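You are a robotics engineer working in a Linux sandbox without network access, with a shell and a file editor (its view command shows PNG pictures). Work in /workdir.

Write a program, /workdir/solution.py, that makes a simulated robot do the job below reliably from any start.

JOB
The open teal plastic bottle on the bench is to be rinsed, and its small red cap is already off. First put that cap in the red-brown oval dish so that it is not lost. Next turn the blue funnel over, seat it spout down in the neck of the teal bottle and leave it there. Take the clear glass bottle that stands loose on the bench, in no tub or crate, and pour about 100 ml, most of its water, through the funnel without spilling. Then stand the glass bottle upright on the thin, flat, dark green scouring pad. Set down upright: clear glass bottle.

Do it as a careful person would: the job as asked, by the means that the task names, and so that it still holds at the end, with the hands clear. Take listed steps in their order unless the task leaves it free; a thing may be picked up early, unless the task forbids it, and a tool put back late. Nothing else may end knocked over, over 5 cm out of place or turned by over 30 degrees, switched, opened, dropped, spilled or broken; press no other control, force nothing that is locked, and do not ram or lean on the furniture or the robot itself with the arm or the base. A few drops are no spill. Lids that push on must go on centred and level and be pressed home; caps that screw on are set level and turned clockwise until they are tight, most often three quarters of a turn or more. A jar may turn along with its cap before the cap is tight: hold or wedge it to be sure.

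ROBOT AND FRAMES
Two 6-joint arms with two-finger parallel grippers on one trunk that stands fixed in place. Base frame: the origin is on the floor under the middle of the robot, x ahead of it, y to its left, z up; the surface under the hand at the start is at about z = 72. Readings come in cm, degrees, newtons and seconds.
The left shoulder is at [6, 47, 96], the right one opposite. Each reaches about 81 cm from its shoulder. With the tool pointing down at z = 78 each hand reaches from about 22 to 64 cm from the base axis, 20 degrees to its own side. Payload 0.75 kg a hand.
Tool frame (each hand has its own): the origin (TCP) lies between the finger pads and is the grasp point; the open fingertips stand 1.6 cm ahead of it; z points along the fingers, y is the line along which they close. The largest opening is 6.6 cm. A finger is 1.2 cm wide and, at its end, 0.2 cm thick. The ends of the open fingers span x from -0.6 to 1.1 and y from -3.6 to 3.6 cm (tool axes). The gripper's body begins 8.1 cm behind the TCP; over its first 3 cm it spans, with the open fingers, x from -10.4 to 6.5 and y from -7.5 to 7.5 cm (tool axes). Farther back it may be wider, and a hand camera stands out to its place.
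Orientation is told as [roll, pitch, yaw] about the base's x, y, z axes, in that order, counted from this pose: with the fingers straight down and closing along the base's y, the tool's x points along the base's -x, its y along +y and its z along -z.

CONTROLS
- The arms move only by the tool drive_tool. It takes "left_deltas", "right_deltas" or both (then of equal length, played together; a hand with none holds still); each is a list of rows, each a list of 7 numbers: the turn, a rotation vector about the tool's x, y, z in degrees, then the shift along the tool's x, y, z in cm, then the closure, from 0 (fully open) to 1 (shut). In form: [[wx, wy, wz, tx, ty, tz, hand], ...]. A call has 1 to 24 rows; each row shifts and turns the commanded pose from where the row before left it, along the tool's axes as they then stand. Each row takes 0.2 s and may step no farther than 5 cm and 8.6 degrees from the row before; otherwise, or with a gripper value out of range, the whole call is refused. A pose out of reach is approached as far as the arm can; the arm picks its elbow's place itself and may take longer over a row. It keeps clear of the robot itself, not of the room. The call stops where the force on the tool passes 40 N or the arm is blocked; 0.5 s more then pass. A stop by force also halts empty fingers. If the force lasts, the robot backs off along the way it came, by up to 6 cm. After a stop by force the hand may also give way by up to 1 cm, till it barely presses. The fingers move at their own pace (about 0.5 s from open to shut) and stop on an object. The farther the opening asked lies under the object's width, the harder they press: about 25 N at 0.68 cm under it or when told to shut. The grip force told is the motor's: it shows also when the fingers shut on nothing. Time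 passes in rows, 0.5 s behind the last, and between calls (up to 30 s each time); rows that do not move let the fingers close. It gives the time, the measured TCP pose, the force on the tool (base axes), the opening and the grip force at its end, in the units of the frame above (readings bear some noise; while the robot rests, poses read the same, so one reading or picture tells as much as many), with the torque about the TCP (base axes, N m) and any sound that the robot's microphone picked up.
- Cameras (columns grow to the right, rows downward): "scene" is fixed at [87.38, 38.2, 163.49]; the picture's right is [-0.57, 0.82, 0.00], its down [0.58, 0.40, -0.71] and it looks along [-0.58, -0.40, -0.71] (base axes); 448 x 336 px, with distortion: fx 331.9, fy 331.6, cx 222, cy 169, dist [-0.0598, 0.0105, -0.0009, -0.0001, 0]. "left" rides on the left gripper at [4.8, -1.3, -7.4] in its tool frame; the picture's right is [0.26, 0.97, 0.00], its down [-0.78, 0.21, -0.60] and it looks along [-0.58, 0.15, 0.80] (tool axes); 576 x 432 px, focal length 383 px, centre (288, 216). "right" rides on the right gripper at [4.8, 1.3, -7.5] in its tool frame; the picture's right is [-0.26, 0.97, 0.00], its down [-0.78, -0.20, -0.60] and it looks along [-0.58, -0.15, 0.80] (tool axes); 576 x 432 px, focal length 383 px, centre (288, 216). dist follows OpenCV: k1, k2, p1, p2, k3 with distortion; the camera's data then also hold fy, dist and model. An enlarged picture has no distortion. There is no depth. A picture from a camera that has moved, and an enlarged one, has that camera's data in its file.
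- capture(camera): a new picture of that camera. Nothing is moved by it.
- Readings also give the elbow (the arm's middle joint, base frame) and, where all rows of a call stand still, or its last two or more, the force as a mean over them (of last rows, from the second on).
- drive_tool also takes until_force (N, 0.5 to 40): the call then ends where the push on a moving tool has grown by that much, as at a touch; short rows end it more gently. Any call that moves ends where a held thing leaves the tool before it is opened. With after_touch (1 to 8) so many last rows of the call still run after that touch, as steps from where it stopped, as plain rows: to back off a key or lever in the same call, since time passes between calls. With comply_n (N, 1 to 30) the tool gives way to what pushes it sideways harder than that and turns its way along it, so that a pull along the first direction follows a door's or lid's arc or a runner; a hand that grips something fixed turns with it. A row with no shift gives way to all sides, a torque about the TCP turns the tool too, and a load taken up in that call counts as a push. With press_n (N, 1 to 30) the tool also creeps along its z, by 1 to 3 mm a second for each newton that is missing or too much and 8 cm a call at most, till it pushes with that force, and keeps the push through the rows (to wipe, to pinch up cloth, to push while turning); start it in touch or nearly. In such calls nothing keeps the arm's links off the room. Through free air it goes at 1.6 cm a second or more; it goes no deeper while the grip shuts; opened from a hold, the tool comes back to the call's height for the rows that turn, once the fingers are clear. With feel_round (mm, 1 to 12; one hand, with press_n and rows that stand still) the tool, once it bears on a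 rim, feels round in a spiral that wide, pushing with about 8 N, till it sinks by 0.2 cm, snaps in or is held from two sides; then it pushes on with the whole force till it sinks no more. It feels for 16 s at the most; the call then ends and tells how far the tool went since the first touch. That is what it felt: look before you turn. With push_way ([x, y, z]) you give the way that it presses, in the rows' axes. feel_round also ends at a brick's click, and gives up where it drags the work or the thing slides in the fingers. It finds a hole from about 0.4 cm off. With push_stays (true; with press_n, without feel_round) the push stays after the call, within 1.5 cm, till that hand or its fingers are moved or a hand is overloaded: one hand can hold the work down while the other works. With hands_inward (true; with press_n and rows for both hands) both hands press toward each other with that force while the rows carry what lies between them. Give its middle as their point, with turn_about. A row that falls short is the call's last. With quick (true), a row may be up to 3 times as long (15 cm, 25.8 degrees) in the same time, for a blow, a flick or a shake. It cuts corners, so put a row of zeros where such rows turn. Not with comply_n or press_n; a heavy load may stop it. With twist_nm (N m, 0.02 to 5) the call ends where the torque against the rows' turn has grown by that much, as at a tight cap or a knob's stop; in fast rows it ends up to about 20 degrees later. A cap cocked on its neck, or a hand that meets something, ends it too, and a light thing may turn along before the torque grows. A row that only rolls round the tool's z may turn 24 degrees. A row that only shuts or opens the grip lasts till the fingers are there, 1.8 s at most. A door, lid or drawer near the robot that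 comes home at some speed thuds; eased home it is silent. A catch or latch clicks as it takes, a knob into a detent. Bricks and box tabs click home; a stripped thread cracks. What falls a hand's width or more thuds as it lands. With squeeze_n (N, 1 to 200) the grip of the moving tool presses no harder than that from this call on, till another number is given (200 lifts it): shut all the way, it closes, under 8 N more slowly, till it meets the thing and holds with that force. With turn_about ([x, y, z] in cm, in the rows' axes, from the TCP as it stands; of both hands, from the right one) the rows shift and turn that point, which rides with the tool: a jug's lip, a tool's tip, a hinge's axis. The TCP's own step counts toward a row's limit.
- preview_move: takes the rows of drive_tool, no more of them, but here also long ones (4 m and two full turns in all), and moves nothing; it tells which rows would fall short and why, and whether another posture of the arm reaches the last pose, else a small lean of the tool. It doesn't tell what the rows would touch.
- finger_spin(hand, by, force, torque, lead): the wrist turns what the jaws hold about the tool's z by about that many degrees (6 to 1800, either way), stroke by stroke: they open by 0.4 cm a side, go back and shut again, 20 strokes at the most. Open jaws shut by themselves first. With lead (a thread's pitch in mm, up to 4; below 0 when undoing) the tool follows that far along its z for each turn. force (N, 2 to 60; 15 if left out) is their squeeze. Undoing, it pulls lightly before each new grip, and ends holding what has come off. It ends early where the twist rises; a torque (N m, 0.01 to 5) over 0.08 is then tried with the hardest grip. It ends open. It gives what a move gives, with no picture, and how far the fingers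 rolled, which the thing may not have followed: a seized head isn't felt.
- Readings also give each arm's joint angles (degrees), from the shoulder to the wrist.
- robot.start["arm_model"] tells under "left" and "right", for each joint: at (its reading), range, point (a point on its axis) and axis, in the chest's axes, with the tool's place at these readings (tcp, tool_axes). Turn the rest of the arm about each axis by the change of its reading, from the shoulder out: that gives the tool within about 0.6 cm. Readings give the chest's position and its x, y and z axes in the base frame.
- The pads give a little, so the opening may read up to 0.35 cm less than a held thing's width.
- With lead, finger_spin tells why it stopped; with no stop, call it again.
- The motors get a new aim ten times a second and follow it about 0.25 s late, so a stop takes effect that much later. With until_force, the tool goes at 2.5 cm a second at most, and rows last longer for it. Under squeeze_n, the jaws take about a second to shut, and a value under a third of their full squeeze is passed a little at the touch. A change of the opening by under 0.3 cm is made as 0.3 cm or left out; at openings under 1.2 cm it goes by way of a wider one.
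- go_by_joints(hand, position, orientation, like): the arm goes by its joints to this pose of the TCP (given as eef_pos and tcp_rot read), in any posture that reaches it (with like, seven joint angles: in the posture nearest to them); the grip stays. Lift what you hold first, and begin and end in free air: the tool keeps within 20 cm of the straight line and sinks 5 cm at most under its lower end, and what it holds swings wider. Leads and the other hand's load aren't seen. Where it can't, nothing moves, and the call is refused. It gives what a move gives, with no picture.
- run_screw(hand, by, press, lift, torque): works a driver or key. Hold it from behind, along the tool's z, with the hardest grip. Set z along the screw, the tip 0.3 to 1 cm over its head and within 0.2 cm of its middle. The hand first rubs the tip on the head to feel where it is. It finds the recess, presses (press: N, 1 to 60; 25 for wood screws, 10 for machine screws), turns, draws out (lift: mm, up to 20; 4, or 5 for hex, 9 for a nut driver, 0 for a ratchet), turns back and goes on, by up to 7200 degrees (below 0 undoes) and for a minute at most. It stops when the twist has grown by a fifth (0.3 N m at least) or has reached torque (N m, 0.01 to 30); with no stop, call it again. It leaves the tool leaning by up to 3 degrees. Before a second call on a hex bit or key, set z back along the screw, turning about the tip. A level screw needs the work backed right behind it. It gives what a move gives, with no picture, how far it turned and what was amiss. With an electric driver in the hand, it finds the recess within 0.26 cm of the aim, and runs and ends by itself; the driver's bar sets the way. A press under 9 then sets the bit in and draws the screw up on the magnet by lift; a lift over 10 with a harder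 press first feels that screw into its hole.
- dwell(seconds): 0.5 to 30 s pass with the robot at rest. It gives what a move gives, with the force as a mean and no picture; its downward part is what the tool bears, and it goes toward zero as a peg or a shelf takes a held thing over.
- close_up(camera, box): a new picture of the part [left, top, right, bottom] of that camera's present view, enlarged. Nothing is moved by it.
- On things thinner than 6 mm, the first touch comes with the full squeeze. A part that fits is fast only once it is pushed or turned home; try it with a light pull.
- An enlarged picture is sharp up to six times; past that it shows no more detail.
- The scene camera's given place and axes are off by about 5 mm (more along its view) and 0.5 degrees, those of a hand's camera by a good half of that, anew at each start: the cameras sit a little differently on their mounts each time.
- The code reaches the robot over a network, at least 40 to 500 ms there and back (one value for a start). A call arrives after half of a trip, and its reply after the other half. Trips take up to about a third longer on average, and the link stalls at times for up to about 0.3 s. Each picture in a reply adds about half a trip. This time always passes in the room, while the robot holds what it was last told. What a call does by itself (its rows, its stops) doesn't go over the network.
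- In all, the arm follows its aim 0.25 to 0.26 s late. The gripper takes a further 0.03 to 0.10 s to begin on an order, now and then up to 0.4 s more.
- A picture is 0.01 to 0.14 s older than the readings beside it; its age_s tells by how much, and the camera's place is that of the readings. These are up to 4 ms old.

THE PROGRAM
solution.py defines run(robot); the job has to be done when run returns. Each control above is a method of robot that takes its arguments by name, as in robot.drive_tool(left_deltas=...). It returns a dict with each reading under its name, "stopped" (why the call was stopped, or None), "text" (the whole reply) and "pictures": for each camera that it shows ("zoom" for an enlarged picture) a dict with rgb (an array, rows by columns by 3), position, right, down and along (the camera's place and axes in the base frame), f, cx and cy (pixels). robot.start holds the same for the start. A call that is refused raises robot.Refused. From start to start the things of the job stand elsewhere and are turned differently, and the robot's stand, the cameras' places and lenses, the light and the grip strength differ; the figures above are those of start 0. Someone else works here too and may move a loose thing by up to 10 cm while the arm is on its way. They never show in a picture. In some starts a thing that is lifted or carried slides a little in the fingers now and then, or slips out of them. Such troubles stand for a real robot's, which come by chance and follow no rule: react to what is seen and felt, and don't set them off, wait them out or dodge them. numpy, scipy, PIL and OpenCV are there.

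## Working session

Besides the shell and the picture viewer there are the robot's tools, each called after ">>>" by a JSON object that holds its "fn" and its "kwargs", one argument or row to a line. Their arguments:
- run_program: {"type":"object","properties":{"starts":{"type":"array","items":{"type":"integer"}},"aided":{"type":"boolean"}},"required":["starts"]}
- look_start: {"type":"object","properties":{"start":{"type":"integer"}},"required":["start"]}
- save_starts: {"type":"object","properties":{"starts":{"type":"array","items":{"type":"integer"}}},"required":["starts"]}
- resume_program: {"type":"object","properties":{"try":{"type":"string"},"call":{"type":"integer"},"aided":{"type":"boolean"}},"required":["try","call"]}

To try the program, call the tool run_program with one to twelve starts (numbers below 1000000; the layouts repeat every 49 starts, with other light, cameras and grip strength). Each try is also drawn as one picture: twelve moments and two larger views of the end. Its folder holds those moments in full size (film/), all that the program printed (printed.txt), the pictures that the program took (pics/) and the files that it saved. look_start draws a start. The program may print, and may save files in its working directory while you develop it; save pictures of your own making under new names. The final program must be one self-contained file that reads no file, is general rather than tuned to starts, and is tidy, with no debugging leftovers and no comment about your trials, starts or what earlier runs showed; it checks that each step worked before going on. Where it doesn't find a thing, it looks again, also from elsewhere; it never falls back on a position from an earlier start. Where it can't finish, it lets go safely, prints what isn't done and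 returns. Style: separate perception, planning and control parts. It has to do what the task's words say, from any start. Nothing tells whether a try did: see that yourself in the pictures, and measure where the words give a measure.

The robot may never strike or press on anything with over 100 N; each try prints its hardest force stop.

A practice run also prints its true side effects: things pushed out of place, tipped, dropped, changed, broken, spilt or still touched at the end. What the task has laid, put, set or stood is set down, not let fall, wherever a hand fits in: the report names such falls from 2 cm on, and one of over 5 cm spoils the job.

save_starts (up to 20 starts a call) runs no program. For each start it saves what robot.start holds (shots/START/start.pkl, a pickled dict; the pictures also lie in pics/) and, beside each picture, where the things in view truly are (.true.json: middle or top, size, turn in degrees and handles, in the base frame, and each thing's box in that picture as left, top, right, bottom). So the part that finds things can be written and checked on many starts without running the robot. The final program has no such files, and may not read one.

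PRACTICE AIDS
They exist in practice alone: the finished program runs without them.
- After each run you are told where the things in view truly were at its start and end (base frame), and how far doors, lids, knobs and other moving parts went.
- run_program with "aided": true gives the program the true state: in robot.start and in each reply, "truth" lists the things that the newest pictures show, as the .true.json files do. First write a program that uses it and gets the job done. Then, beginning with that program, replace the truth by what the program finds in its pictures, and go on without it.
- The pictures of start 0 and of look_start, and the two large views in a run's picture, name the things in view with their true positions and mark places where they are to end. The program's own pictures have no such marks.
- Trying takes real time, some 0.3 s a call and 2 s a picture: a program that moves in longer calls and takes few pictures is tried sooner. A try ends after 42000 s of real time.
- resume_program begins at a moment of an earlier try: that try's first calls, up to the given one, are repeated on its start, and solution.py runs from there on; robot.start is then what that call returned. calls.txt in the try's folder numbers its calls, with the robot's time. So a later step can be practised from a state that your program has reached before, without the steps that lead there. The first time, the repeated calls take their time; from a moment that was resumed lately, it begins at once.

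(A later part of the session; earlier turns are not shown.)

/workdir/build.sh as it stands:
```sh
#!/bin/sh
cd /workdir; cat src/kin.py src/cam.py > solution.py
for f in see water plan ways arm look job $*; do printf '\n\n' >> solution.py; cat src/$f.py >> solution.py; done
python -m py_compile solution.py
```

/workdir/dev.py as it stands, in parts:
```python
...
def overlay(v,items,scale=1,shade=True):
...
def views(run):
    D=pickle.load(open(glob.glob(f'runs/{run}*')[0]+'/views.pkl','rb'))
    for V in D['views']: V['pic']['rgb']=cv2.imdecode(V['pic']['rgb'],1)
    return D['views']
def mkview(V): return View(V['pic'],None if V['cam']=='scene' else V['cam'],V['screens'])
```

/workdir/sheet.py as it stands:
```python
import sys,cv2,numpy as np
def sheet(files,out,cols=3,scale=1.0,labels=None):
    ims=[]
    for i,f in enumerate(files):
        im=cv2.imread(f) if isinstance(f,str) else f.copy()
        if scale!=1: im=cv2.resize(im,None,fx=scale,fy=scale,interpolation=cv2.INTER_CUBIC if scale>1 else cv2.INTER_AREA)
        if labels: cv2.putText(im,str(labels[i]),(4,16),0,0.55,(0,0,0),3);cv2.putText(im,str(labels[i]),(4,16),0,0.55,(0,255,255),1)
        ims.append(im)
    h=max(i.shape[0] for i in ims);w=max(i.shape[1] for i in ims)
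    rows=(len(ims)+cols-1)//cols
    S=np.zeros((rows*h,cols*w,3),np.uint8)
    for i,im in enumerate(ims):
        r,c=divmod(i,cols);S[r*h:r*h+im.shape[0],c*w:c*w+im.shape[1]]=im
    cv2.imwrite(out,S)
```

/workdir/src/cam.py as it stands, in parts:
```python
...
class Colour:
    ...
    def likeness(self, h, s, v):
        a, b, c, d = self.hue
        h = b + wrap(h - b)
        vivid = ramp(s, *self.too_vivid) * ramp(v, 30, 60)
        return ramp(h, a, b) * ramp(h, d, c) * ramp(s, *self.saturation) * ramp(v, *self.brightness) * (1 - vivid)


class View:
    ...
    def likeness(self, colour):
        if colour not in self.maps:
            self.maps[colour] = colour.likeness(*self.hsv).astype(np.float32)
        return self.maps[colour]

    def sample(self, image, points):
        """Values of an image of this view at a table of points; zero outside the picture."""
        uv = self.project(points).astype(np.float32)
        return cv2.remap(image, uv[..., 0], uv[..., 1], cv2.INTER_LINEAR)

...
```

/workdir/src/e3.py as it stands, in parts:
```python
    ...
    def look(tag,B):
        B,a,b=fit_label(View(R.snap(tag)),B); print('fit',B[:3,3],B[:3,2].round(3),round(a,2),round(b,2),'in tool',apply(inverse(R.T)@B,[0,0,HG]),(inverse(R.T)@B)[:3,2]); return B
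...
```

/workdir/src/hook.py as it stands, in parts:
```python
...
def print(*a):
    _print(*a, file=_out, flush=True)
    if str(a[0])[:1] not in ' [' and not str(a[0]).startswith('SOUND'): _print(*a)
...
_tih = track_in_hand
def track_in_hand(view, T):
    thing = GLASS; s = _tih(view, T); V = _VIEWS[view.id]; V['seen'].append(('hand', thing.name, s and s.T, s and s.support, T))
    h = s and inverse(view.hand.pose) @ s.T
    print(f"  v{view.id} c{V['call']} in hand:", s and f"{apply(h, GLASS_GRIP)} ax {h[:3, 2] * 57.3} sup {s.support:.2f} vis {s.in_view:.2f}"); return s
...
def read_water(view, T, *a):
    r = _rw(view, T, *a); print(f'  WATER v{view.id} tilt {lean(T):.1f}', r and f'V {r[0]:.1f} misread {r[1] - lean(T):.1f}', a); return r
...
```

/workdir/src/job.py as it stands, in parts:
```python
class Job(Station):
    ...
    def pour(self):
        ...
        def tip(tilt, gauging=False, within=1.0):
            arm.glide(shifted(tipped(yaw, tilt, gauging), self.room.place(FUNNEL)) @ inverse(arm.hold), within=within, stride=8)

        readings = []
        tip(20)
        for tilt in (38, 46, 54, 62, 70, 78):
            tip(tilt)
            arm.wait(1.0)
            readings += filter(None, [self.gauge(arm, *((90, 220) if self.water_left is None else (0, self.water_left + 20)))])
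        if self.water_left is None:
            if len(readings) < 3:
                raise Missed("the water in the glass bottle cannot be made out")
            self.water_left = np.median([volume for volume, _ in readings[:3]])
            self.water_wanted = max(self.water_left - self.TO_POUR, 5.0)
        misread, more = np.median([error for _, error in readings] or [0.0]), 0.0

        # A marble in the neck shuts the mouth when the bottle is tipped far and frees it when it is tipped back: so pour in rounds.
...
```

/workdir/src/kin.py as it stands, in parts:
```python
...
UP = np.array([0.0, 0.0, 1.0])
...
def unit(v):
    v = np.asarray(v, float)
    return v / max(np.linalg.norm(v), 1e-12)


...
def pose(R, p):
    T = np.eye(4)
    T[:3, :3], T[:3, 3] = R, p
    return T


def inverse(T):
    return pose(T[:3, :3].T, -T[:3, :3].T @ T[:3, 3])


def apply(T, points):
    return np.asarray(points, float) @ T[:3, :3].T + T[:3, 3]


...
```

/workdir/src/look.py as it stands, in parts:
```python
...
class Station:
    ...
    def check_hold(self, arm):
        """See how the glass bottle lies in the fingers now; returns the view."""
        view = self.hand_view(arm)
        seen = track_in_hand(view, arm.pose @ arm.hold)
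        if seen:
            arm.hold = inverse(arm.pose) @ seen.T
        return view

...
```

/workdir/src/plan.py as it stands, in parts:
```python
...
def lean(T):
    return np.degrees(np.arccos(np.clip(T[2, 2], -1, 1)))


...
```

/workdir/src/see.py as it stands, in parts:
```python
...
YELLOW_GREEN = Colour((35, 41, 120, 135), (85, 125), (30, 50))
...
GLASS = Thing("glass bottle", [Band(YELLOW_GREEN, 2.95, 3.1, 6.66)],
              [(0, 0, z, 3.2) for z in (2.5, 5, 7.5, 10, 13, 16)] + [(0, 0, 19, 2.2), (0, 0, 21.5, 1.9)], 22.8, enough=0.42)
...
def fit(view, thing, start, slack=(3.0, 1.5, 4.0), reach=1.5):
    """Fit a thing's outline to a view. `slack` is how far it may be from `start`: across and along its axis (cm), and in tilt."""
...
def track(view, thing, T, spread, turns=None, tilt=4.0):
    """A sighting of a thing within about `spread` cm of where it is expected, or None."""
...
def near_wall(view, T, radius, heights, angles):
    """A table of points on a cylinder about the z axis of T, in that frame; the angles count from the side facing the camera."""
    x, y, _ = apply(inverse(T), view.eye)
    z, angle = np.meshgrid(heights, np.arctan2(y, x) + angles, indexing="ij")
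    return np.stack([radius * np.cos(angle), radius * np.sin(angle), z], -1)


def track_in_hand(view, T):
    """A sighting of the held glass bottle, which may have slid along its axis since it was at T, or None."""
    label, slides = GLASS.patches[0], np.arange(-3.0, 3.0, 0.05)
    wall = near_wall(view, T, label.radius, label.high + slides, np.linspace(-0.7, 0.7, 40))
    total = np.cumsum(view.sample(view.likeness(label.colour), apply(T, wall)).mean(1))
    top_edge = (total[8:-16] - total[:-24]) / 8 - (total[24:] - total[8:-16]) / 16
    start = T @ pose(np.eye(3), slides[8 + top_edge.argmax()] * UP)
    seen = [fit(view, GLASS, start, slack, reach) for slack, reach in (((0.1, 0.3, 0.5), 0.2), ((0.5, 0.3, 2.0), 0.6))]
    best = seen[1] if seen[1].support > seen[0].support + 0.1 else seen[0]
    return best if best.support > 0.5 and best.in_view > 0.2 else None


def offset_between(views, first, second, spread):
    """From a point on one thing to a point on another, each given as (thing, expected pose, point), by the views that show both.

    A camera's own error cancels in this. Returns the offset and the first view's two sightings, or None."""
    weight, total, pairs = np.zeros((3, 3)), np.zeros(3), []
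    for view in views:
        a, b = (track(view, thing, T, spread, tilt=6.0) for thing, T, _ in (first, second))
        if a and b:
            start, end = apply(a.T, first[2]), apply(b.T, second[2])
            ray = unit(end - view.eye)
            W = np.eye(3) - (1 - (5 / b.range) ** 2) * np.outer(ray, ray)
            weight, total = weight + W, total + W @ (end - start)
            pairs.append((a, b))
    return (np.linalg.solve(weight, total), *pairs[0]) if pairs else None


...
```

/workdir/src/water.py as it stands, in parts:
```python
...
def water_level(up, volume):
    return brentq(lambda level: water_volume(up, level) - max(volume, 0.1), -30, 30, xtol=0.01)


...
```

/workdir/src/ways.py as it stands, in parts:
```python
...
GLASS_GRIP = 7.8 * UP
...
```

>>> {"fn": "run_program", "kwargs": {
  "starts": [50,51,52,53,55,56],
  "aided": true
}}

```text
start 50: the program ran to its end; ended at 231 s after 136 calls; force stops 0; side effects: spilled 100 ml or g; loose bottle is still touched; something was spilt; picture: runs/027_start50/film.png
truly, at the start (base frame, cm): 
truly, at the end (base frame, cm):

start 51: the program ran to its end; ended at 228 s after 137 calls; force stops 0; side effects: spilled 102 ml or g; loose bottle is still touched; something was spilt; picture: runs/027_start51/film.png
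truly, at the start (base frame, cm): 
truly, at the end (base frame, cm):

start 52: the program ran to its end; ended at 238 s after 140 calls; force stops 0; side effects: spilled 80 ml or g; loose bottle is still touched; something was spilt; picture: runs/027_start52/film.png
truly, at the start (base frame, cm): 
truly, at the end (base frame, cm): lid middle [32.0, 5.0, 73.4], turned -90.0 degrees; soap dish middle [29.3, 17.8, 73.5], turned 23.0 degrees; funnel middle [56.9, 5.5, 78.2], turned 29.0 degrees; thick bleach bottle middle [40.8, -8.9, 85.1], turned -129.0 degrees; dirty bottle middle [56.5, -25.9, 119.0], turned -78.0 degrees; scouring pad middle [61.1, -13.6, 72.3], its own corners [[57.5, -6.5, 72.3], [55.7, -18.8, 72.3], [64.4, -20.7, 72.3], [66.1, -8.3, 72.3]], 100% lying open; clean bottle middle [59.6, -54.7, 84.2], turned 128.0 degrees

start 53: the program ran to its end; ended at 216 s after 133 calls; force stops 0; side effects: spilled 82 ml or g; loose bottle is still touched; something was spilt; picture: runs/027_start53/film.png
truly, at the start (base frame, cm): 
truly, at the end (base frame, cm): lid middle [32.0, 0.0, 73.4], turned -90.0 degrees; soap dish middle [28.8, 23.1, 73.5], turned -136.0 degrees; funnel middle [56.5, 12.0, 78.2], turned 49.0 degrees; thick bleach bottle middle [40.5, -10.8, 85.1], turned 19.0 degrees; dirty bottle middle [45.9, -27.2, 119.0], turned -100.0 degrees; scouring pad middle [61.1, -18.6, 72.3], its own corners [[57.5, -11.5, 72.3], [55.7, -23.8, 72.3], [64.4, -25.7, 72.3], [66.1, -13.3, 72.3]], 100% lying open

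start 55: the program ran to its end; ended at 238 s after 133 calls; force stops 0; side effects: spilled 78 ml or g; loose bottle is still touched; something was spilt; picture: runs/027_start55/film.png
truly, at the start (base frame, cm): 
truly, at the end (base frame, cm): lid middle [32.0, 0.0, 73.4], turned -90.0 degrees; soap dish middle [25.3, 12.3, 73.5], turned 39.0 degrees; funnel middle [56.4, 12.3, 78.2], turned -17.0 degrees; thick bleach bottle middle [44.3, -12.7, 85.1], turned -73.0 degrees; dirty bottle middle [48.2, -28.9, 119.2], turned -47.0 degrees; scouring pad middle [61.1, -18.6, 72.3], its own corners [[57.5, -11.5, 72.3], [55.7, -23.8, 72.3], [64.4, -25.7, 72.3], [66.1, -13.3, 72.3]], 100% lying open

start 56: the program ran to its end; ended at 242 s after 136 calls; force stops 0; side effects: spilled 100 ml or g; loose bottle is still touched; something was spilt; picture: runs/027_start56/film.png
truly, at the start (base frame, cm): 
truly, at the end (base frame, cm): lid middle [32.0, 5.0, 73.4], turned -90.0 degrees; soap dish middle [26.7, 29.0, 73.5], turned -124.0 degrees; funnel middle [48.6, 17.5, 78.2], turned 155.0 degrees; thick bleach bottle middle [28.7, -10.6, 85.1], turned -61.0 degrees; dirty bottle middle [44.6, -28.2, 118.8], turned 136.0 degrees; scouring pad middle [61.1, -13.7, 72.3], its own corners [[57.5, -6.5, 72.3], [55.7, -18.9, 72.3], [64.4, -20.7, 72.3], [66.1, -8.3, 72.3]], 100% lying open; clean bottle middle [59.6, -54.7, 84.2], turned 128.0 degrees
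```

```bash
cd /workdir; for s in 50 51 52 53 55 56; do echo "== $s"; grep -E "WATER|MIS|PEAK|STOP|SOUND|Trying|NONE|None" runs/027_start$s/trace.txt | sed -E 's/\(np.float64.*//; s/\(90, 220\)//; s/WATER v[0-9]+ //' | cut -c1-60 | tr '\n' ';'; echo; grep "in hand" runs/027_start$s/trace.txt | sed -E 's/.*in hand: \[ *([-0-9.]+) .*sup ([0-9.]+).*/\1(\2)/' | tr '\n' ' '; echo; done
```

```text
== 50
  plan left None 0.0s;  v12 c36 in hand: None;  tilt 38.2 V 132.6 misread 2.5 ;  tilt 49.9 V 134.2 misread 2.5 ;  tilt 61.8 V 136.1 misread 2.5 ;  tilt 72.7 V 136.7 misread 2.0 ;  tilt 78.1 V 135.2 misread 2.5 ;  MIS 2.4541902860785143;  PEAK 93.5493726379254;  PEAK 95.05876883157099;  PEAK 96.7819575640568;  v33 c135 in hand: None;
0.56(0.80) 0.55(0.51)   v12 c36 in hand: None 0.55(0.57) 0.54(0.80) 0.54(0.88) 0.56(0.79) 0.53(0.86) 0.56(0.84) 0.54(0.87) 0.56(0.90) 1.37(0.82) 1.54(1.00) 1.49(0.99) 1.52(0.97) 1.52(0.97) 1.71(0.71) 1.84(0.98) 1.84(0.98) 1.88(1.00) 1.83(0.95)   v33 c135 in hand: None 
== 51
  plan left None 0.0s;  tilt 37.9 V 136.1 misread -1.0 ;  tilt 50.4 V 138.4 misread -2.0 ;  tilt 62.8 V 146.1 misread -1.5 ;  tilt 72.2 V 153.3 misread -1.0 ;  tilt 77.5 V 132.9 misread 0.0 ;  MIS -0.9918821607863038;  PEAK 93.66045705527058;  v21 c74 in hand: None;  PEAK 94.46138627331062;  v27 c105 in hand: None;  PEAK 96.62320074524808;  v33 c136 in hand: None;
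0.43(0.91) 0.44(0.55) 0.46(0.52) 0.45(0.52) 0.35(0.65) 0.36(0.65) 0.39(0.75) 0.4(0.81) 0.42(0.77) 0.1(0.90) 0.11(0.88)   v21 c74 in hand: None 0.07(0.79) 0.06(0.81) 0.09(0.83) 0.14(0.86)   v27 c105 in hand: None 0.1(0.79) 0.06(0.90) 0.08(0.86) 0.09(0.86)   v33 c136 in hand: None 
== 52
  v12 c34 in hand: None;  tilt 37.9 V 133.0 misread -1.5 ;  tilt 50.1 V 133.7 misread -2.9 ;  tilt 62.0 V 137.0 misread -2.0 ;  tilt 72.0 V 139.1 misread -2.0 ;  tilt 78.0 V 136.3 misread -1.0 ;  MIS -1.966876628034825;  PEAK 93.27245424465451;  PEAK 95.1017370943181;  PEAK 96.27234324448266;
0.53(1.00) 0.49(0.97)   v12 c34 in hand: None 0.45(0.63) 0.43(0.91) 0.41(1.00) 0.4(0.93) 0.43(0.99) 0.4(0.96) 0.43(0.97) 0.45(0.95) 0.48(0.92) 0.42(0.96) 0.42(0.95) 0.43(0.97) 0.46(0.99) 0.51(0.95) 0.42(0.93) 0.41(0.95) 0.42(0.97) 0.44(0.97) 0.54(0.92) 
== 53
  tilt 39.3 V 141.3 misread -1.0 ;  tilt 49.9 V 145.3 misread -1.5 ;  tilt 62.3 V 154.3 misread 0.5 ;  tilt 72.3 V 162.9 misread 1.5 ;  tilt 78.4 V 168.6 misread 2.5 ;  MIS 0.49477076656062735;  PEAK 93.73362091673641;  PEAK 95.42779615958855;  PEAK 97.00197560424897;
-0.(0.73) -0.03(0.64) -0.58(0.83) -0.58(0.85) -0.6(0.83) -0.6(0.83) -0.6(0.83) -0.61(0.82) -0.61(0.74) -0.56(0.75) -0.57(0.81) -0.54(0.79) -0.61(0.82) -0.6(0.74) -0.61(0.73) -0.6(0.81) -0.52(0.83) -0.59(0.83) -0.58(0.75) -0.58(0.75) -0.57(0.79) -0.55(0.79) 
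== 55
  tilt 37.6 V 130.3 misread 0.5 ;  tilt 50.8 V 136.2 misread -1.0 ;  tilt 62.5 V 92.1 misread 0.0 ;  tilt 71.8 V 140.6 misread 0.0 ;  tilt 78.0 V 128.8 misread -0.5 ;  MIS 0.0;  PEAK 94.12219450058609;  PEAK 95.44179310688817;  PEAK 96.77156841508648;
0.23(0.75) 0.16(0.70) 0.25(0.53) 0.04(0.69) 0.02(0.72) 0.03(0.80) 0.18(0.88) 0.23(0.88) 0.22(0.76) 0.22(0.77) 0.21(0.80) 0.22(0.71) 0.2(0.89) 0.23(0.76) 0.23(0.77) 0.2(0.80) 0.22(0.73) 0.2(0.88) 0.21(0.77) 0.21(0.77) 0.23(0.79) 0.26(0.74) 
== 56
  v12 c36 in hand: None;  tilt 38.1 V 132.3 misread -4.9 ;  v13 c39 in hand: None;  tilt 49.9 V 134.4 misread -6.4 ;  tilt 62.1 V 133.9 misread -6.4 ;  tilt 72.2 V 135.4 misread -5.9 ;  tilt 78.0 V 135.2 misread -5.4 ;  MIS -5.904892966912058;  PEAK 93.42885819252474;  PEAK 94.66649713302269;  PEAK 96.39081764046495;
0.34(1.00) 0.38(0.97)   v12 c36 in hand: None   v13 c39 in hand: None 0.29(0.67) 0.27(0.81) 0.26(0.81) 0.25(0.92) 0.26(0.82) 0.27(0.85) 0.26(0.89) 0.33(0.97) 0.25(0.94) 0.25(0.85) 0.28(0.86) 0.27(0.89) 0.37(0.95) 0.21(0.93) 0.25(0.83) 0.26(0.83) 0.3(0.95) 0.32(0.97) 
```

```bash
cd /workdir && cat > t_lab.py <<'E'
from dev import *
ims=[];labs=[]
for a in sys.argv[1:]:
    run,ids=a.split(':'); Vs=views(run)
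    for i in map(int,ids.split(',')):
        V=Vs[i]; v=mkview(V); s=[s for s in V['seen'] if s[0]=='hand'][0]
        ims+=[overlay(v,[(GLASS,s[2] if s[2] is not None else s[4])],shade=False)[:300],cv2.cvtColor((v.likeness(YELLOW_GREEN)*255).astype(np.uint8),cv2.COLOR_GRAY2BGR)[:300]]; labs+=[f'{run[-2:]} {i}','']
sheet(ims,'tmp/a.png',4,0.68,labs)
E
python t_lab.py 027_start53:11,13 027_start51:13,21 027_start55:12,14 027_start56:12 027_start50:12,33 027_start52:12
```

```text
(no output)
```

View /workdir/tmp/a.png

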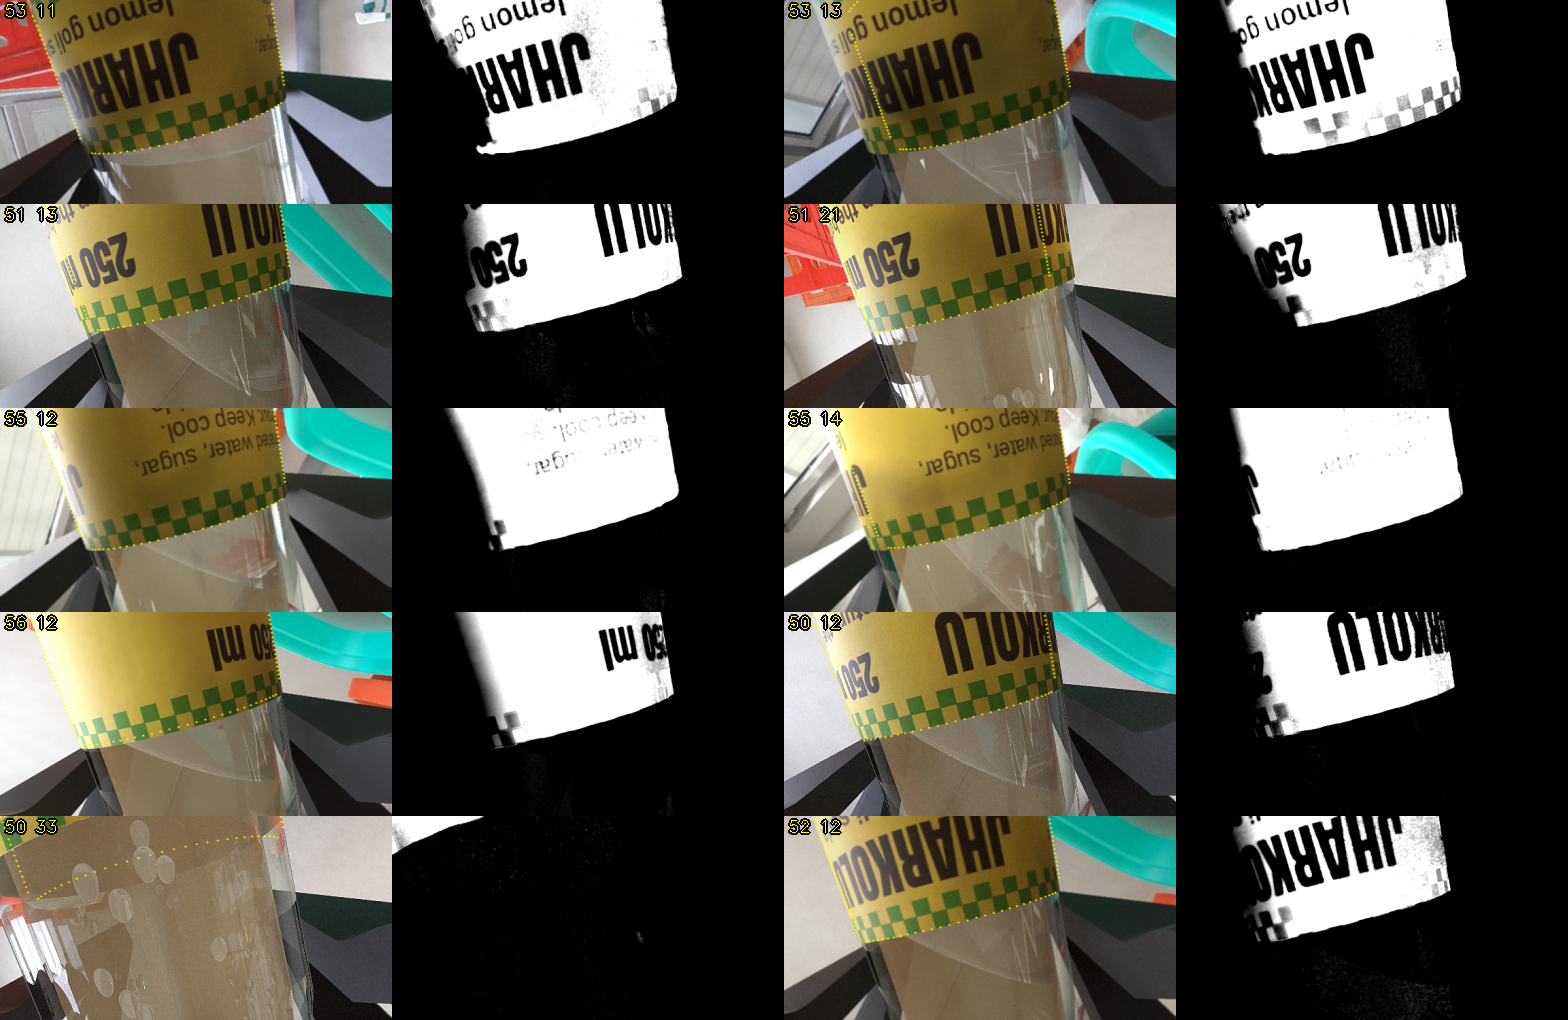

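```bash
cd /workdir && python - <<'E'
s=open('src/see.py').read()
a=s.index('def track_in_hand'); b=s.index('def offset_between')
s=s[:a]+'''def slid_glass(view, T):
    """The pose of the held glass bottle, which may have slid along its axis since it was at T, or None."""
    label, slides = GLASS.patches[0], np.arange(-3.0, 3.0, 0.025)
    wall = near_wall(view, T, label.radius, label.high + slides, np.linspace(-0.7, 0.7, 40))
    total = np.cumsum(view.sample(view.likeness(label.colour), apply(T, wall)).mean(1))
    top_edge = (total[12:-24] - total[:-36]) / 12 - (total[36:] - total[12:-24]) / 24
    return T @ pose(np.eye(3), slides[12 + top_edge.argmax()] * UP) if top_edge.max() > 0.4 else None


'''+s[b:]
open('src/see.py','w').write(s)
E
cat > t_g.py <<'E'
from dev import *
def holds(run):
    Vs=views(run); H=None
    for i,V in enumerate(Vs):
        if not any(s[0]=='hand' for s in V['seen']): continue
        v=mkview(V)
        if H is None:
            H=V['hold']; y0=apply(H,GLASS_GRIP); T=slid_glass(v,V['T']@H); s=fit(v,GLASS,T,(0.15,0.3,0.5),0.3); H=inverse(V['T'])@s.T
            print(run,y0,apply(H,GLASS_GRIP),H[:3,2]*57.3,round(s.support,2))
        T=slid_glass(v,V['T']@H)
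        if T is not None: H=inverse(V['T'])@T
        yield V.get('tag'),v,V['T']@H,V
def unroll(v,T,win=(6.85,10.8)):
    wall=near_wall(v,T,2.5,np.arange(*win,0.03),np.arange(-1.1,1.1,0.012))
    rgb=v.sample(v.smooth,apply(T,wall))+4
    return np.clip((rgb[...,::-1]-rgb.mean())*2+128,0,255).astype(np.uint8)
if __name__=='__main__':
    ims=[];labs=[]
    for st in (50,51,52,53,55,56):
        pre=[]
        for tag,v,T,V in holds(f'027_start{st}'):
            if not tag: continue
            w=read_water(v,T,*((90,220) if 'pre' in tag else (5,110))) if 'in hand' not in tag else None
            if 'pre' in tag: pre.append(w and f'{w[0]:.0f}/{w[1]-lean(T):.1f}')
            elif tag[0] in '02' and 'in hand' not in tag: ims.append(unroll(v,T)); labs.append(f'{st} {tag} {w and round(w[0])}')
        print(pre)
    sheet(ims,'tmp/a.png',8,1.1,labs)
E
python t_g.py
```

```text
027_start50 [ 0.37 -0.02 -0.75] [ 0.57 -0.06 -0.66] [-53.76  -0.1  -19.84] 0.79
['138/0.5', '139/0.5', '143/1.5', '145/2.5', '142/2.5']
027_start51 [ 0.36 -0.11 -0.75] [ 0.4  -0.03 -0.43] [-53.72   0.   -19.95] 0.91
['133/1.0', '135/0.0', '135/0.0', '137/0.0', '133/0.0']
027_start52 [ 0.24 -0.01 -0.67] [ 0.53 -0.16 -0.48] [-53.78  -0.   -19.77] 1.0
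['133/-1.5', '133/-2.5', '136/-2.0', '139/-2.0', '137/-1.5']
027_start53 [ 0.22  0.06 -0.74] [-0.   -0.   -0.91] [-53.87   0.08 -19.54] 0.73
['133/2.5', '134/2.0', '135/2.5', '136/3.0', '135/2.5']
027_start55 [ 0.22  0.01 -0.75] [ 0.23 -0.09 -0.83] [-53.85   0.38 -19.58] 0.78
['129/1.5', '129/1.0', '127/1.0', '125/0.5', '119/0.0']
027_start56 [ 0.16  0.01 -0.77] [ 0.34  0.03 -0.72] [-53.71   0.28 -19.97] 1.0
['132/-5.4', '133/-6.4', '135/-6.9', '137/-5.9', '142/-5.9']
```

View /workdir/tmp/a.png

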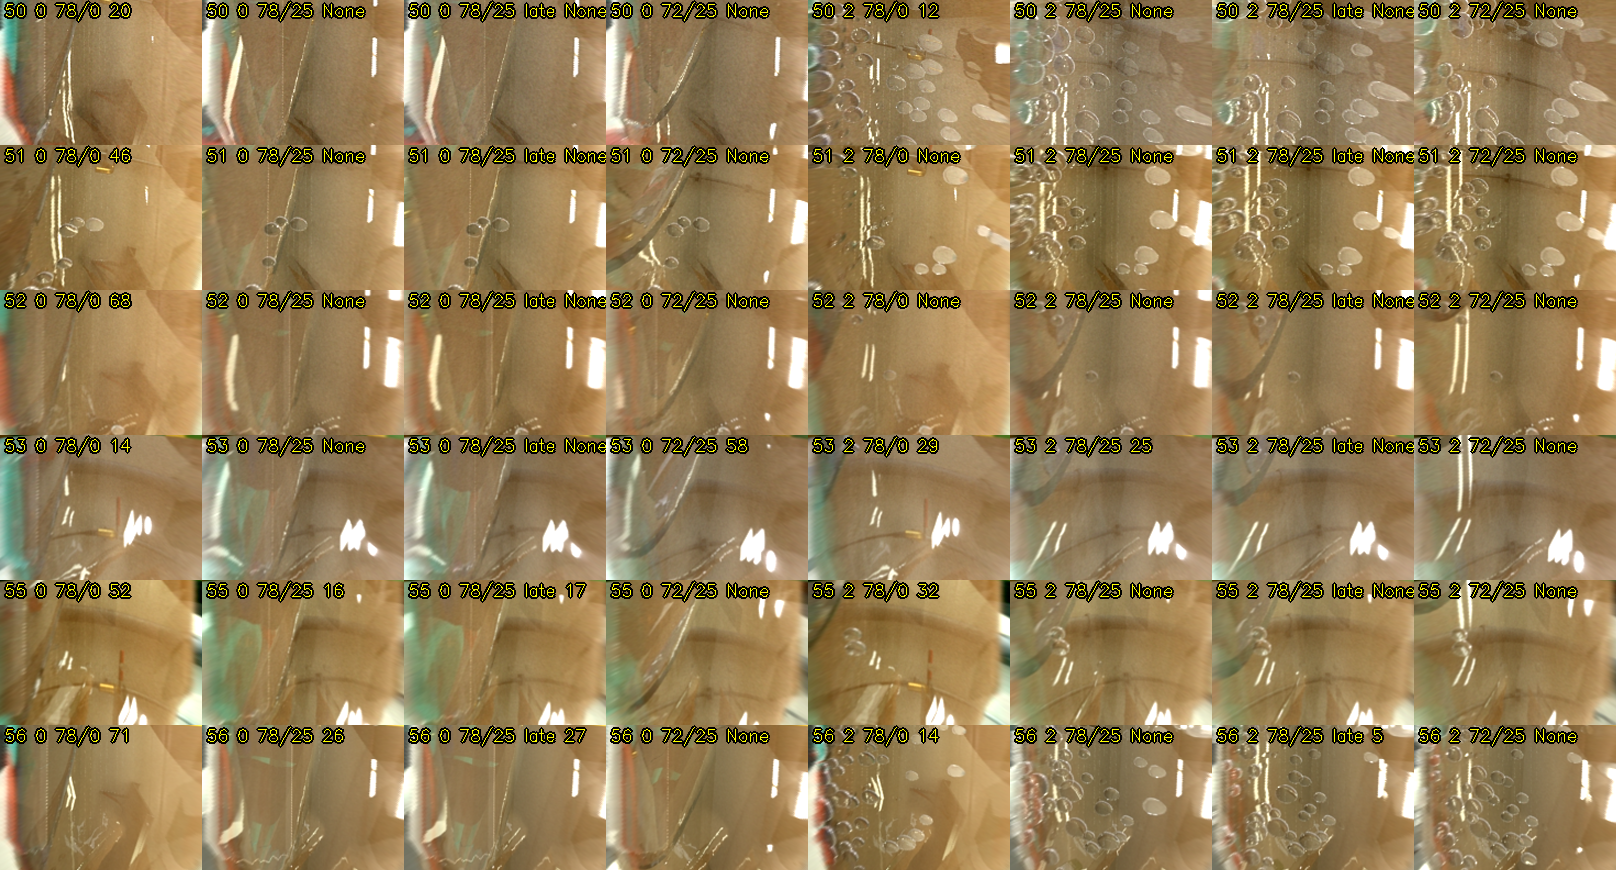

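```bash
cd /workdir && cat > t_g2.py <<'E'
from t_g import *
ims=[];labs=[]
MIS={50:2,51:0,52:-2,53:2.5,55:1,56:-6}
for st in (50,52,53,55,56):
    for tag,v,T,V in holds(f'027_start{st}'):
        if tag and tag.endswith('late'):
            im=cv2.resize(unroll(v,T),None,fx=1.4,fy=1.4); wall=near_wall(v,T,2.5,np.arange(6.85,10.8,0.03),np.arange(-1.1,1.1,0.012))
            u=T[2,:3]; t=np.radians(lean(T)+MIS[st]); up=np.r_[unit(u[:2])*np.sin(t),np.cos(t)]
            for vol in (20,40,60,80):
                h=wall@up-water_level(up,vol); r,c=np.nonzero((h[:,1:]*h[:,:-1]<0)); 
                for a,b in zip(r[::6],c[::6]): cv2.circle(im,(int(b*1.4),int(a*1.4)),1,(255,255,0),-1)
            ims.append(im); labs.append(f'{st} {tag[:1]} tilt {lean(T)+MIS[st]:.1f}')
    for V in views(f'027_start{st}'):
        if V.get('tag','').endswith(' up'):
            v=mkview(V); s=track(v,GLASS,V['glass'],4.0)
            if s is None: ims.append(np.zeros((185,257,3),np.uint8)); labs.append('none'); continue
            wall=near_wall(v,s.T,2.5,np.arange(3.7,0,-0.02),np.arange(-1.28,1.28,0.01)); rgb=v.sample(v.smooth,apply(s.T,wall))
            im=np.clip((rgb[...,::-1]-rgb[50:130,80:180].mean())*2+128,0,255).astype(np.uint8)
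            for z in (1,2,3): cv2.putText(im,f'-{z}',(0,int((3.7-z)*50)+4),0,.4,(255,255,0),1)
            e=apply(inverse(s.T),v.eye); ims.append(im); labs.append(f"{st} {V['tag']} r{np.hypot(*e[:2]):.0f} z{e[2]:.0f}")
sheet(ims,'tmp/a.png',6,1.0,labs)
E
python t_g2.py >/dev/null
```

```text
(no output)
```

View /workdir/tmp/a.png

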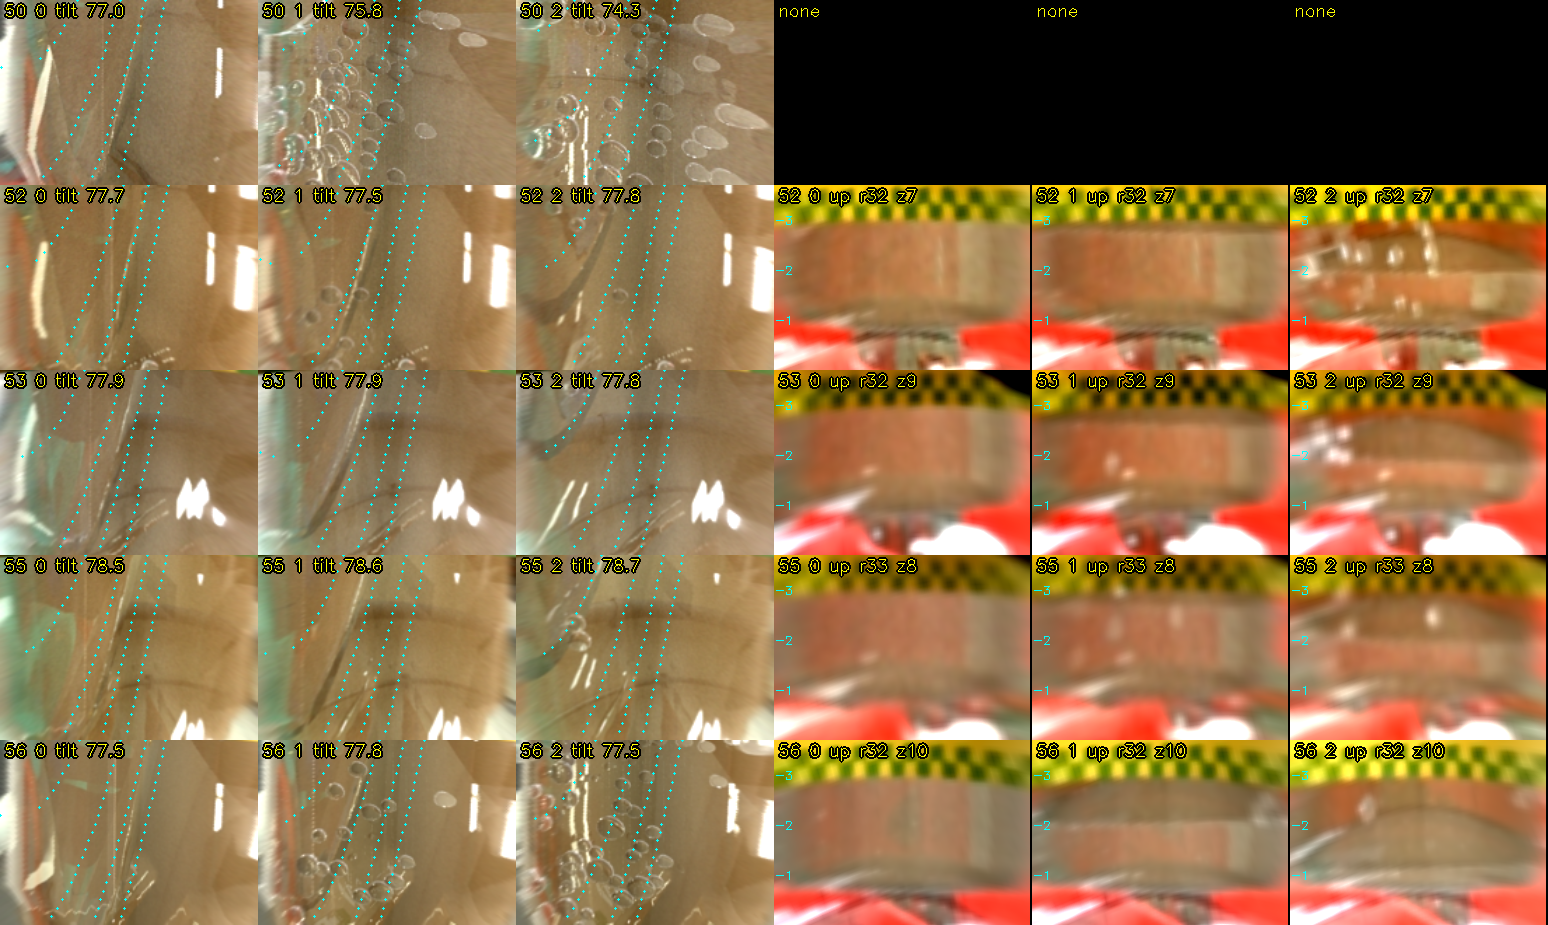

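```bash
cd /workdir; ls runs/025_start16 runs/027_start56 runs/027_start56/film; grep -rl -i "spil" runs/02[1-7]* 2>/dev/null | head; python - <<'E'
from dev import *
ims=[]
for r in ('027_start52','027_start55','027_start56','025_start16'):
    f=sorted(glob.glob(f'runs/{r}/film/*')); im=cv2.imread([x for x in f if 'png' in x or 'jpg' in x][-1]); print(f[-3:],im.shape)
    big=cv2.imread(f'runs/{r}/film.png'); ims.append(big[600:,:640])
sheet(ims,'tmp/a.png',2,1.2)
E
```

```text
runs/025_start16:
calls.txt
film
film.png
log.pkl
pics
printed.txt
solution.py

runs/027_start56:
calls.txt
film
film.png
pics
printed.txt
solution.py
trace.txt
views.pkl

runs/027_start56/film:
00_0s.png
01_19s.png
02_37s.png
03_50s.png
04_69s.png
05_86s.png
06_110s.png
07_133s.png
08_159s.png
09_179s.png
10_213s.png
11_242s.png
runs/021_start16/log.pkl
runs/022_start16/log.pkl
runs/023_start16/log.pkl
runs/024_start16/log.pkl
runs/025_start16/log.pkl
['runs/027_start52/film/09_178s.png', 'runs/027_start52/film/10_210s.png', 'runs/027_start52/film/11_238s.png'] (400, 640, 3)
['runs/027_start55/film/09_178s.png', 'runs/027_start55/film/10_210s.png', 'runs/027_start55/film/11_238s.png'] (400, 640, 3)
['runs/027_start56/film/09_179s.png', 'runs/027_start56/film/10_213s.png', 'runs/027_start56/film/11_242s.png'] (400, 640, 3)
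['runs/025_start16/film/09_273s.png', 'runs/025_start16/film/10_281s.png', 'runs/025_start16/film/11_281s.png'] (400, 640, 3)
```

View /workdir/tmp/a.png

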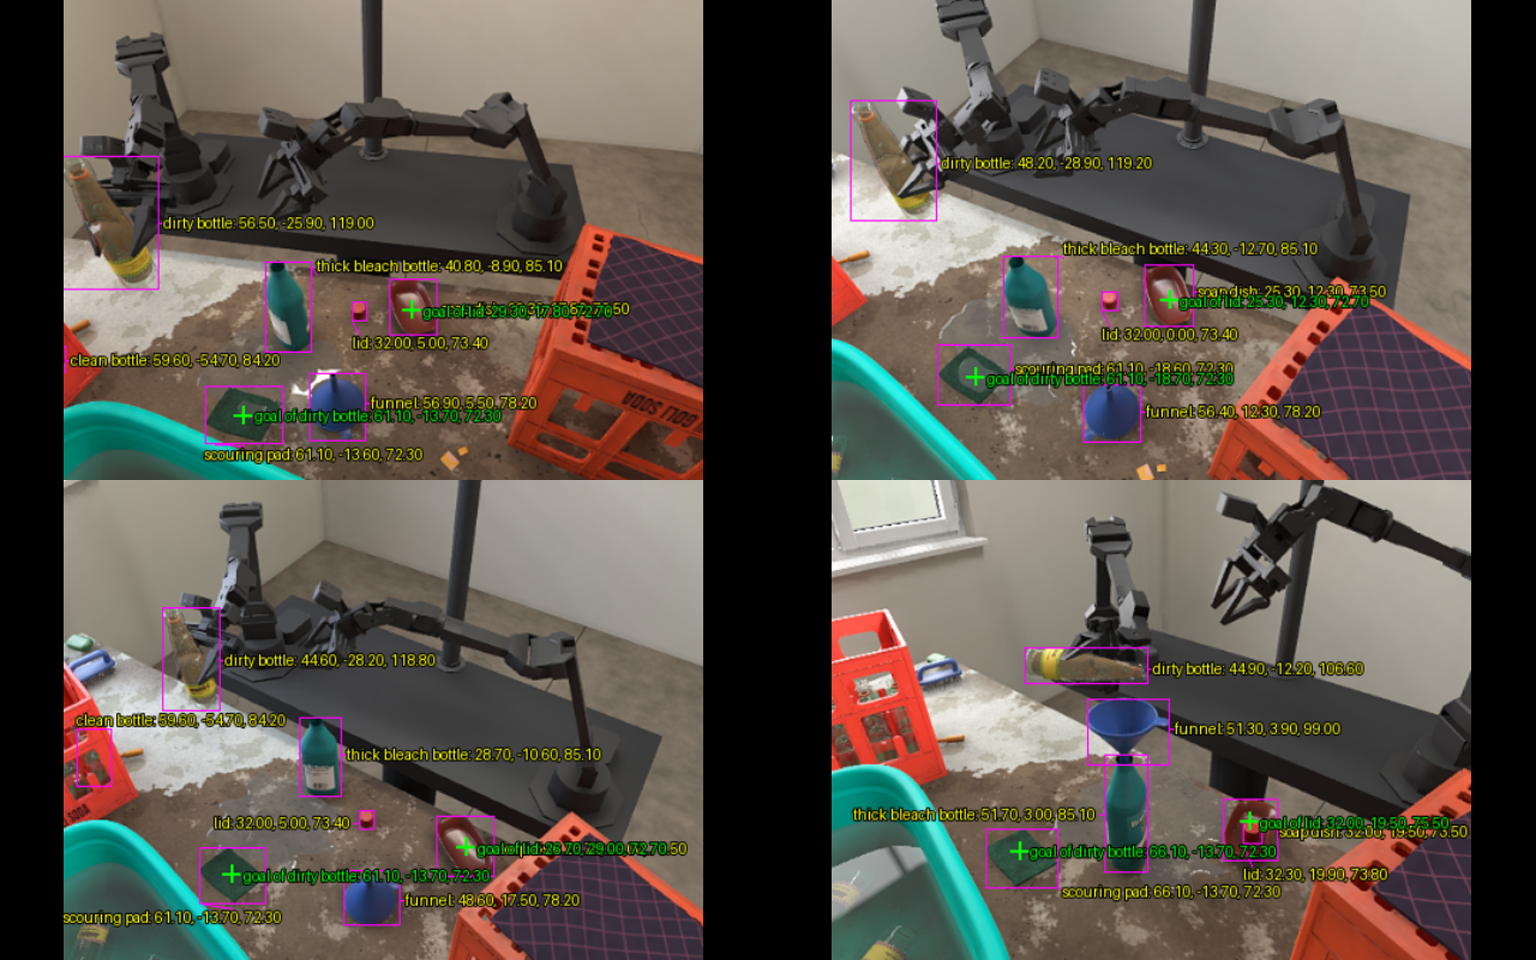

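```bash
cd /workdir && sed -i 's/^    place = self.room.place(BOTTLE).*/    place = self.room.place(PAD) + [-33, -12, 33]/' src/g1.py && python - <<'E'
s=open('/workdir/src/look.py').read()
s=s.replace('''        seen = track_in_hand(view, arm.pose @ arm.hold)
        if seen:
            arm.hold = inverse(arm.pose) @ seen.T''','''        T = slid_glass(view, arm.pose @ arm.hold)
        if T is not None:
            arm.hold = inverse(arm.pose) @ T''')
open('/workdir/src/look.py','w').write(s)
s=open('/workdir/src/hook.py').read()
a=s.index('_tih = '); b=s.index('_rw = ')
s=s[:a]+'''_tih = slid_glass
def slid_glass(view, T):
    s = _tih(view, T); V = _VIEWS[view.id]; V['seen'].append(('hand', GLASS.name, s, 1, T))
    print(f"  v{view.id} c{V['call']} in hand:", None if s is None else apply(inverse(view.hand.pose) @ s, GLASS_GRIP)); return s
'''+s[b:]
open('/workdir/src/hook.py','w').write(s)
E
./build.sh hook g1
```

```text
(no output)
```

>>> {"fn": "run_program", "kwargs": {
  "starts": [52,55,56],
  "aided": true
}}

```text
start 52: the program crashed; ended at 42 s after 28 calls; force stops 0; side effects: loose bottle is still touched; picture: runs/028_start52/film.png
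truly, at the start (base frame, cm): 
truly, at the end (base frame, cm): 
Traceback (most recent call last):
  File "solution.py", line 1451, in run
    try: _run(_ROBOT[0])
         ~~~~^^^^^^^^^^^
  File "solution.py", line 1484, in _run
    job = Job(robot); job.survey(); job.rest(job.left); job.pour()
                                                        ~~~~~~~~^^
  File "solution.py", line 1461, in _pour
    yaw = self.carry(arm, place, pouring_ways(), [])
  File "solution.py", line 1135, in carry
    label = self.go(arm, options, skip, 2.0, upright=30 if arm.load is GLASS else None)
  File "solution.py", line 992, in go
    arm.travel(path, speed)
    ~~~~~~~~~~^^^^^^^^^^^^^
  File "solution.py", line 888, in travel
    raise Stopped(self, "the arm did not reach its posture")
<run_path>.Stopped: the arm did not reach its posture

start 55: the program ran to its end; ended at 235 s after 132 calls; force stops 0; side effects: spilled 100 ml or g; loose bottle is still touched; something was spilt; picture: runs/028_start55/film.png
truly, at the start (base frame, cm): 
truly, at the end (base frame, cm):

start 56: the program ran to its end; ended at 245 s after 136 calls; force stops 0; side effects: spilled 110 ml or g; loose bottle is still touched; something was spilt; picture: runs/028_start56/film.png
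truly, at the start (base frame, cm): 
truly, at the end (base frame, cm):
```

```bash
cd /workdir && tail -4 runs/028_start52/trace.txt | cut -c1-200; tail -5 runs/028_start52/calls.txt; sed -i "s/^for st in (50,52,53,55,56):/for st in (55,56):/; s/027_start/028_start/g" t_g2.py; python t_g2.py; for s in 55 56; do grep -E "WATER|MIS|PEAK" runs/028_start$s/trace.txt | sed -E 's/\(90, 220\)//; s/WATER v[0-9]+ //' | cut -c1-40 | tr '\n' ';'; echo; done
```

```text
  v8 c15 right track glass bottle: [ 43.87 -23.58  73.94] ax [-0.06 -0.03  1.  ] sup 1.00 vis 0.88 
  v9 c17 right track glass bottle: [ 43.94 -23.58  73.68] ax [-0.06 -0.03  1.  ] sup 0.99 vis 0.73 
  v10 c27 in hand: [ 0.6  -0.01 -0.62]
  plan right (array([ 19., -57., 135., -15.,  33.,  16.]), array([31.9, 46. , 35.9, 28.1, 21.6])) 0.1s
24 34.0 s drive_tool
25 36.4 s drive_tool
26 38.0 s drive_tool
27 38.1 s capture
28 42.0 s drive_tool
028_start55 [ 0.25  0.06 -0.79] [ 0.24 -0.1  -0.84] [-53.88   0.4  -19.48] 0.79
028_start56 [ 0.32 -0.09 -0.79] [ 0.45 -0.03 -0.65] [-53.81   0.18 -19.69] 1.0
  tilt 38.5 V 131.9 misread 0.0 ;  tilt 50.4 V 132.7 misread -0.5 ;  tilt 62.6 V 134.3 misread 0.5 ;  tilt 71.6 V 132.8 misread 0.0 ;  tilt 77.5 V 130.6 misread 0.0 ;  MIS 0.0;  PEAK 92.0528042461686;  PEAK 93.95766369774528;  PEAK 96.04157217014519;
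  tilt 37.8 V 129.1 misread -4.4 ;  tilt 50.0 V 129.2 misread -5.9 ;  tilt 62.4 V 130.7 misread -2.5 ;  tilt 72.0 V 132.0 misread -5.9 ;  tilt 78.0 V 131.0 misread -5.4 ;  MIS -5.399345409178437;  PEAK 92.86307464462446;  PEAK 93.86426804463781;  PEAK 95.80684238228343;
```

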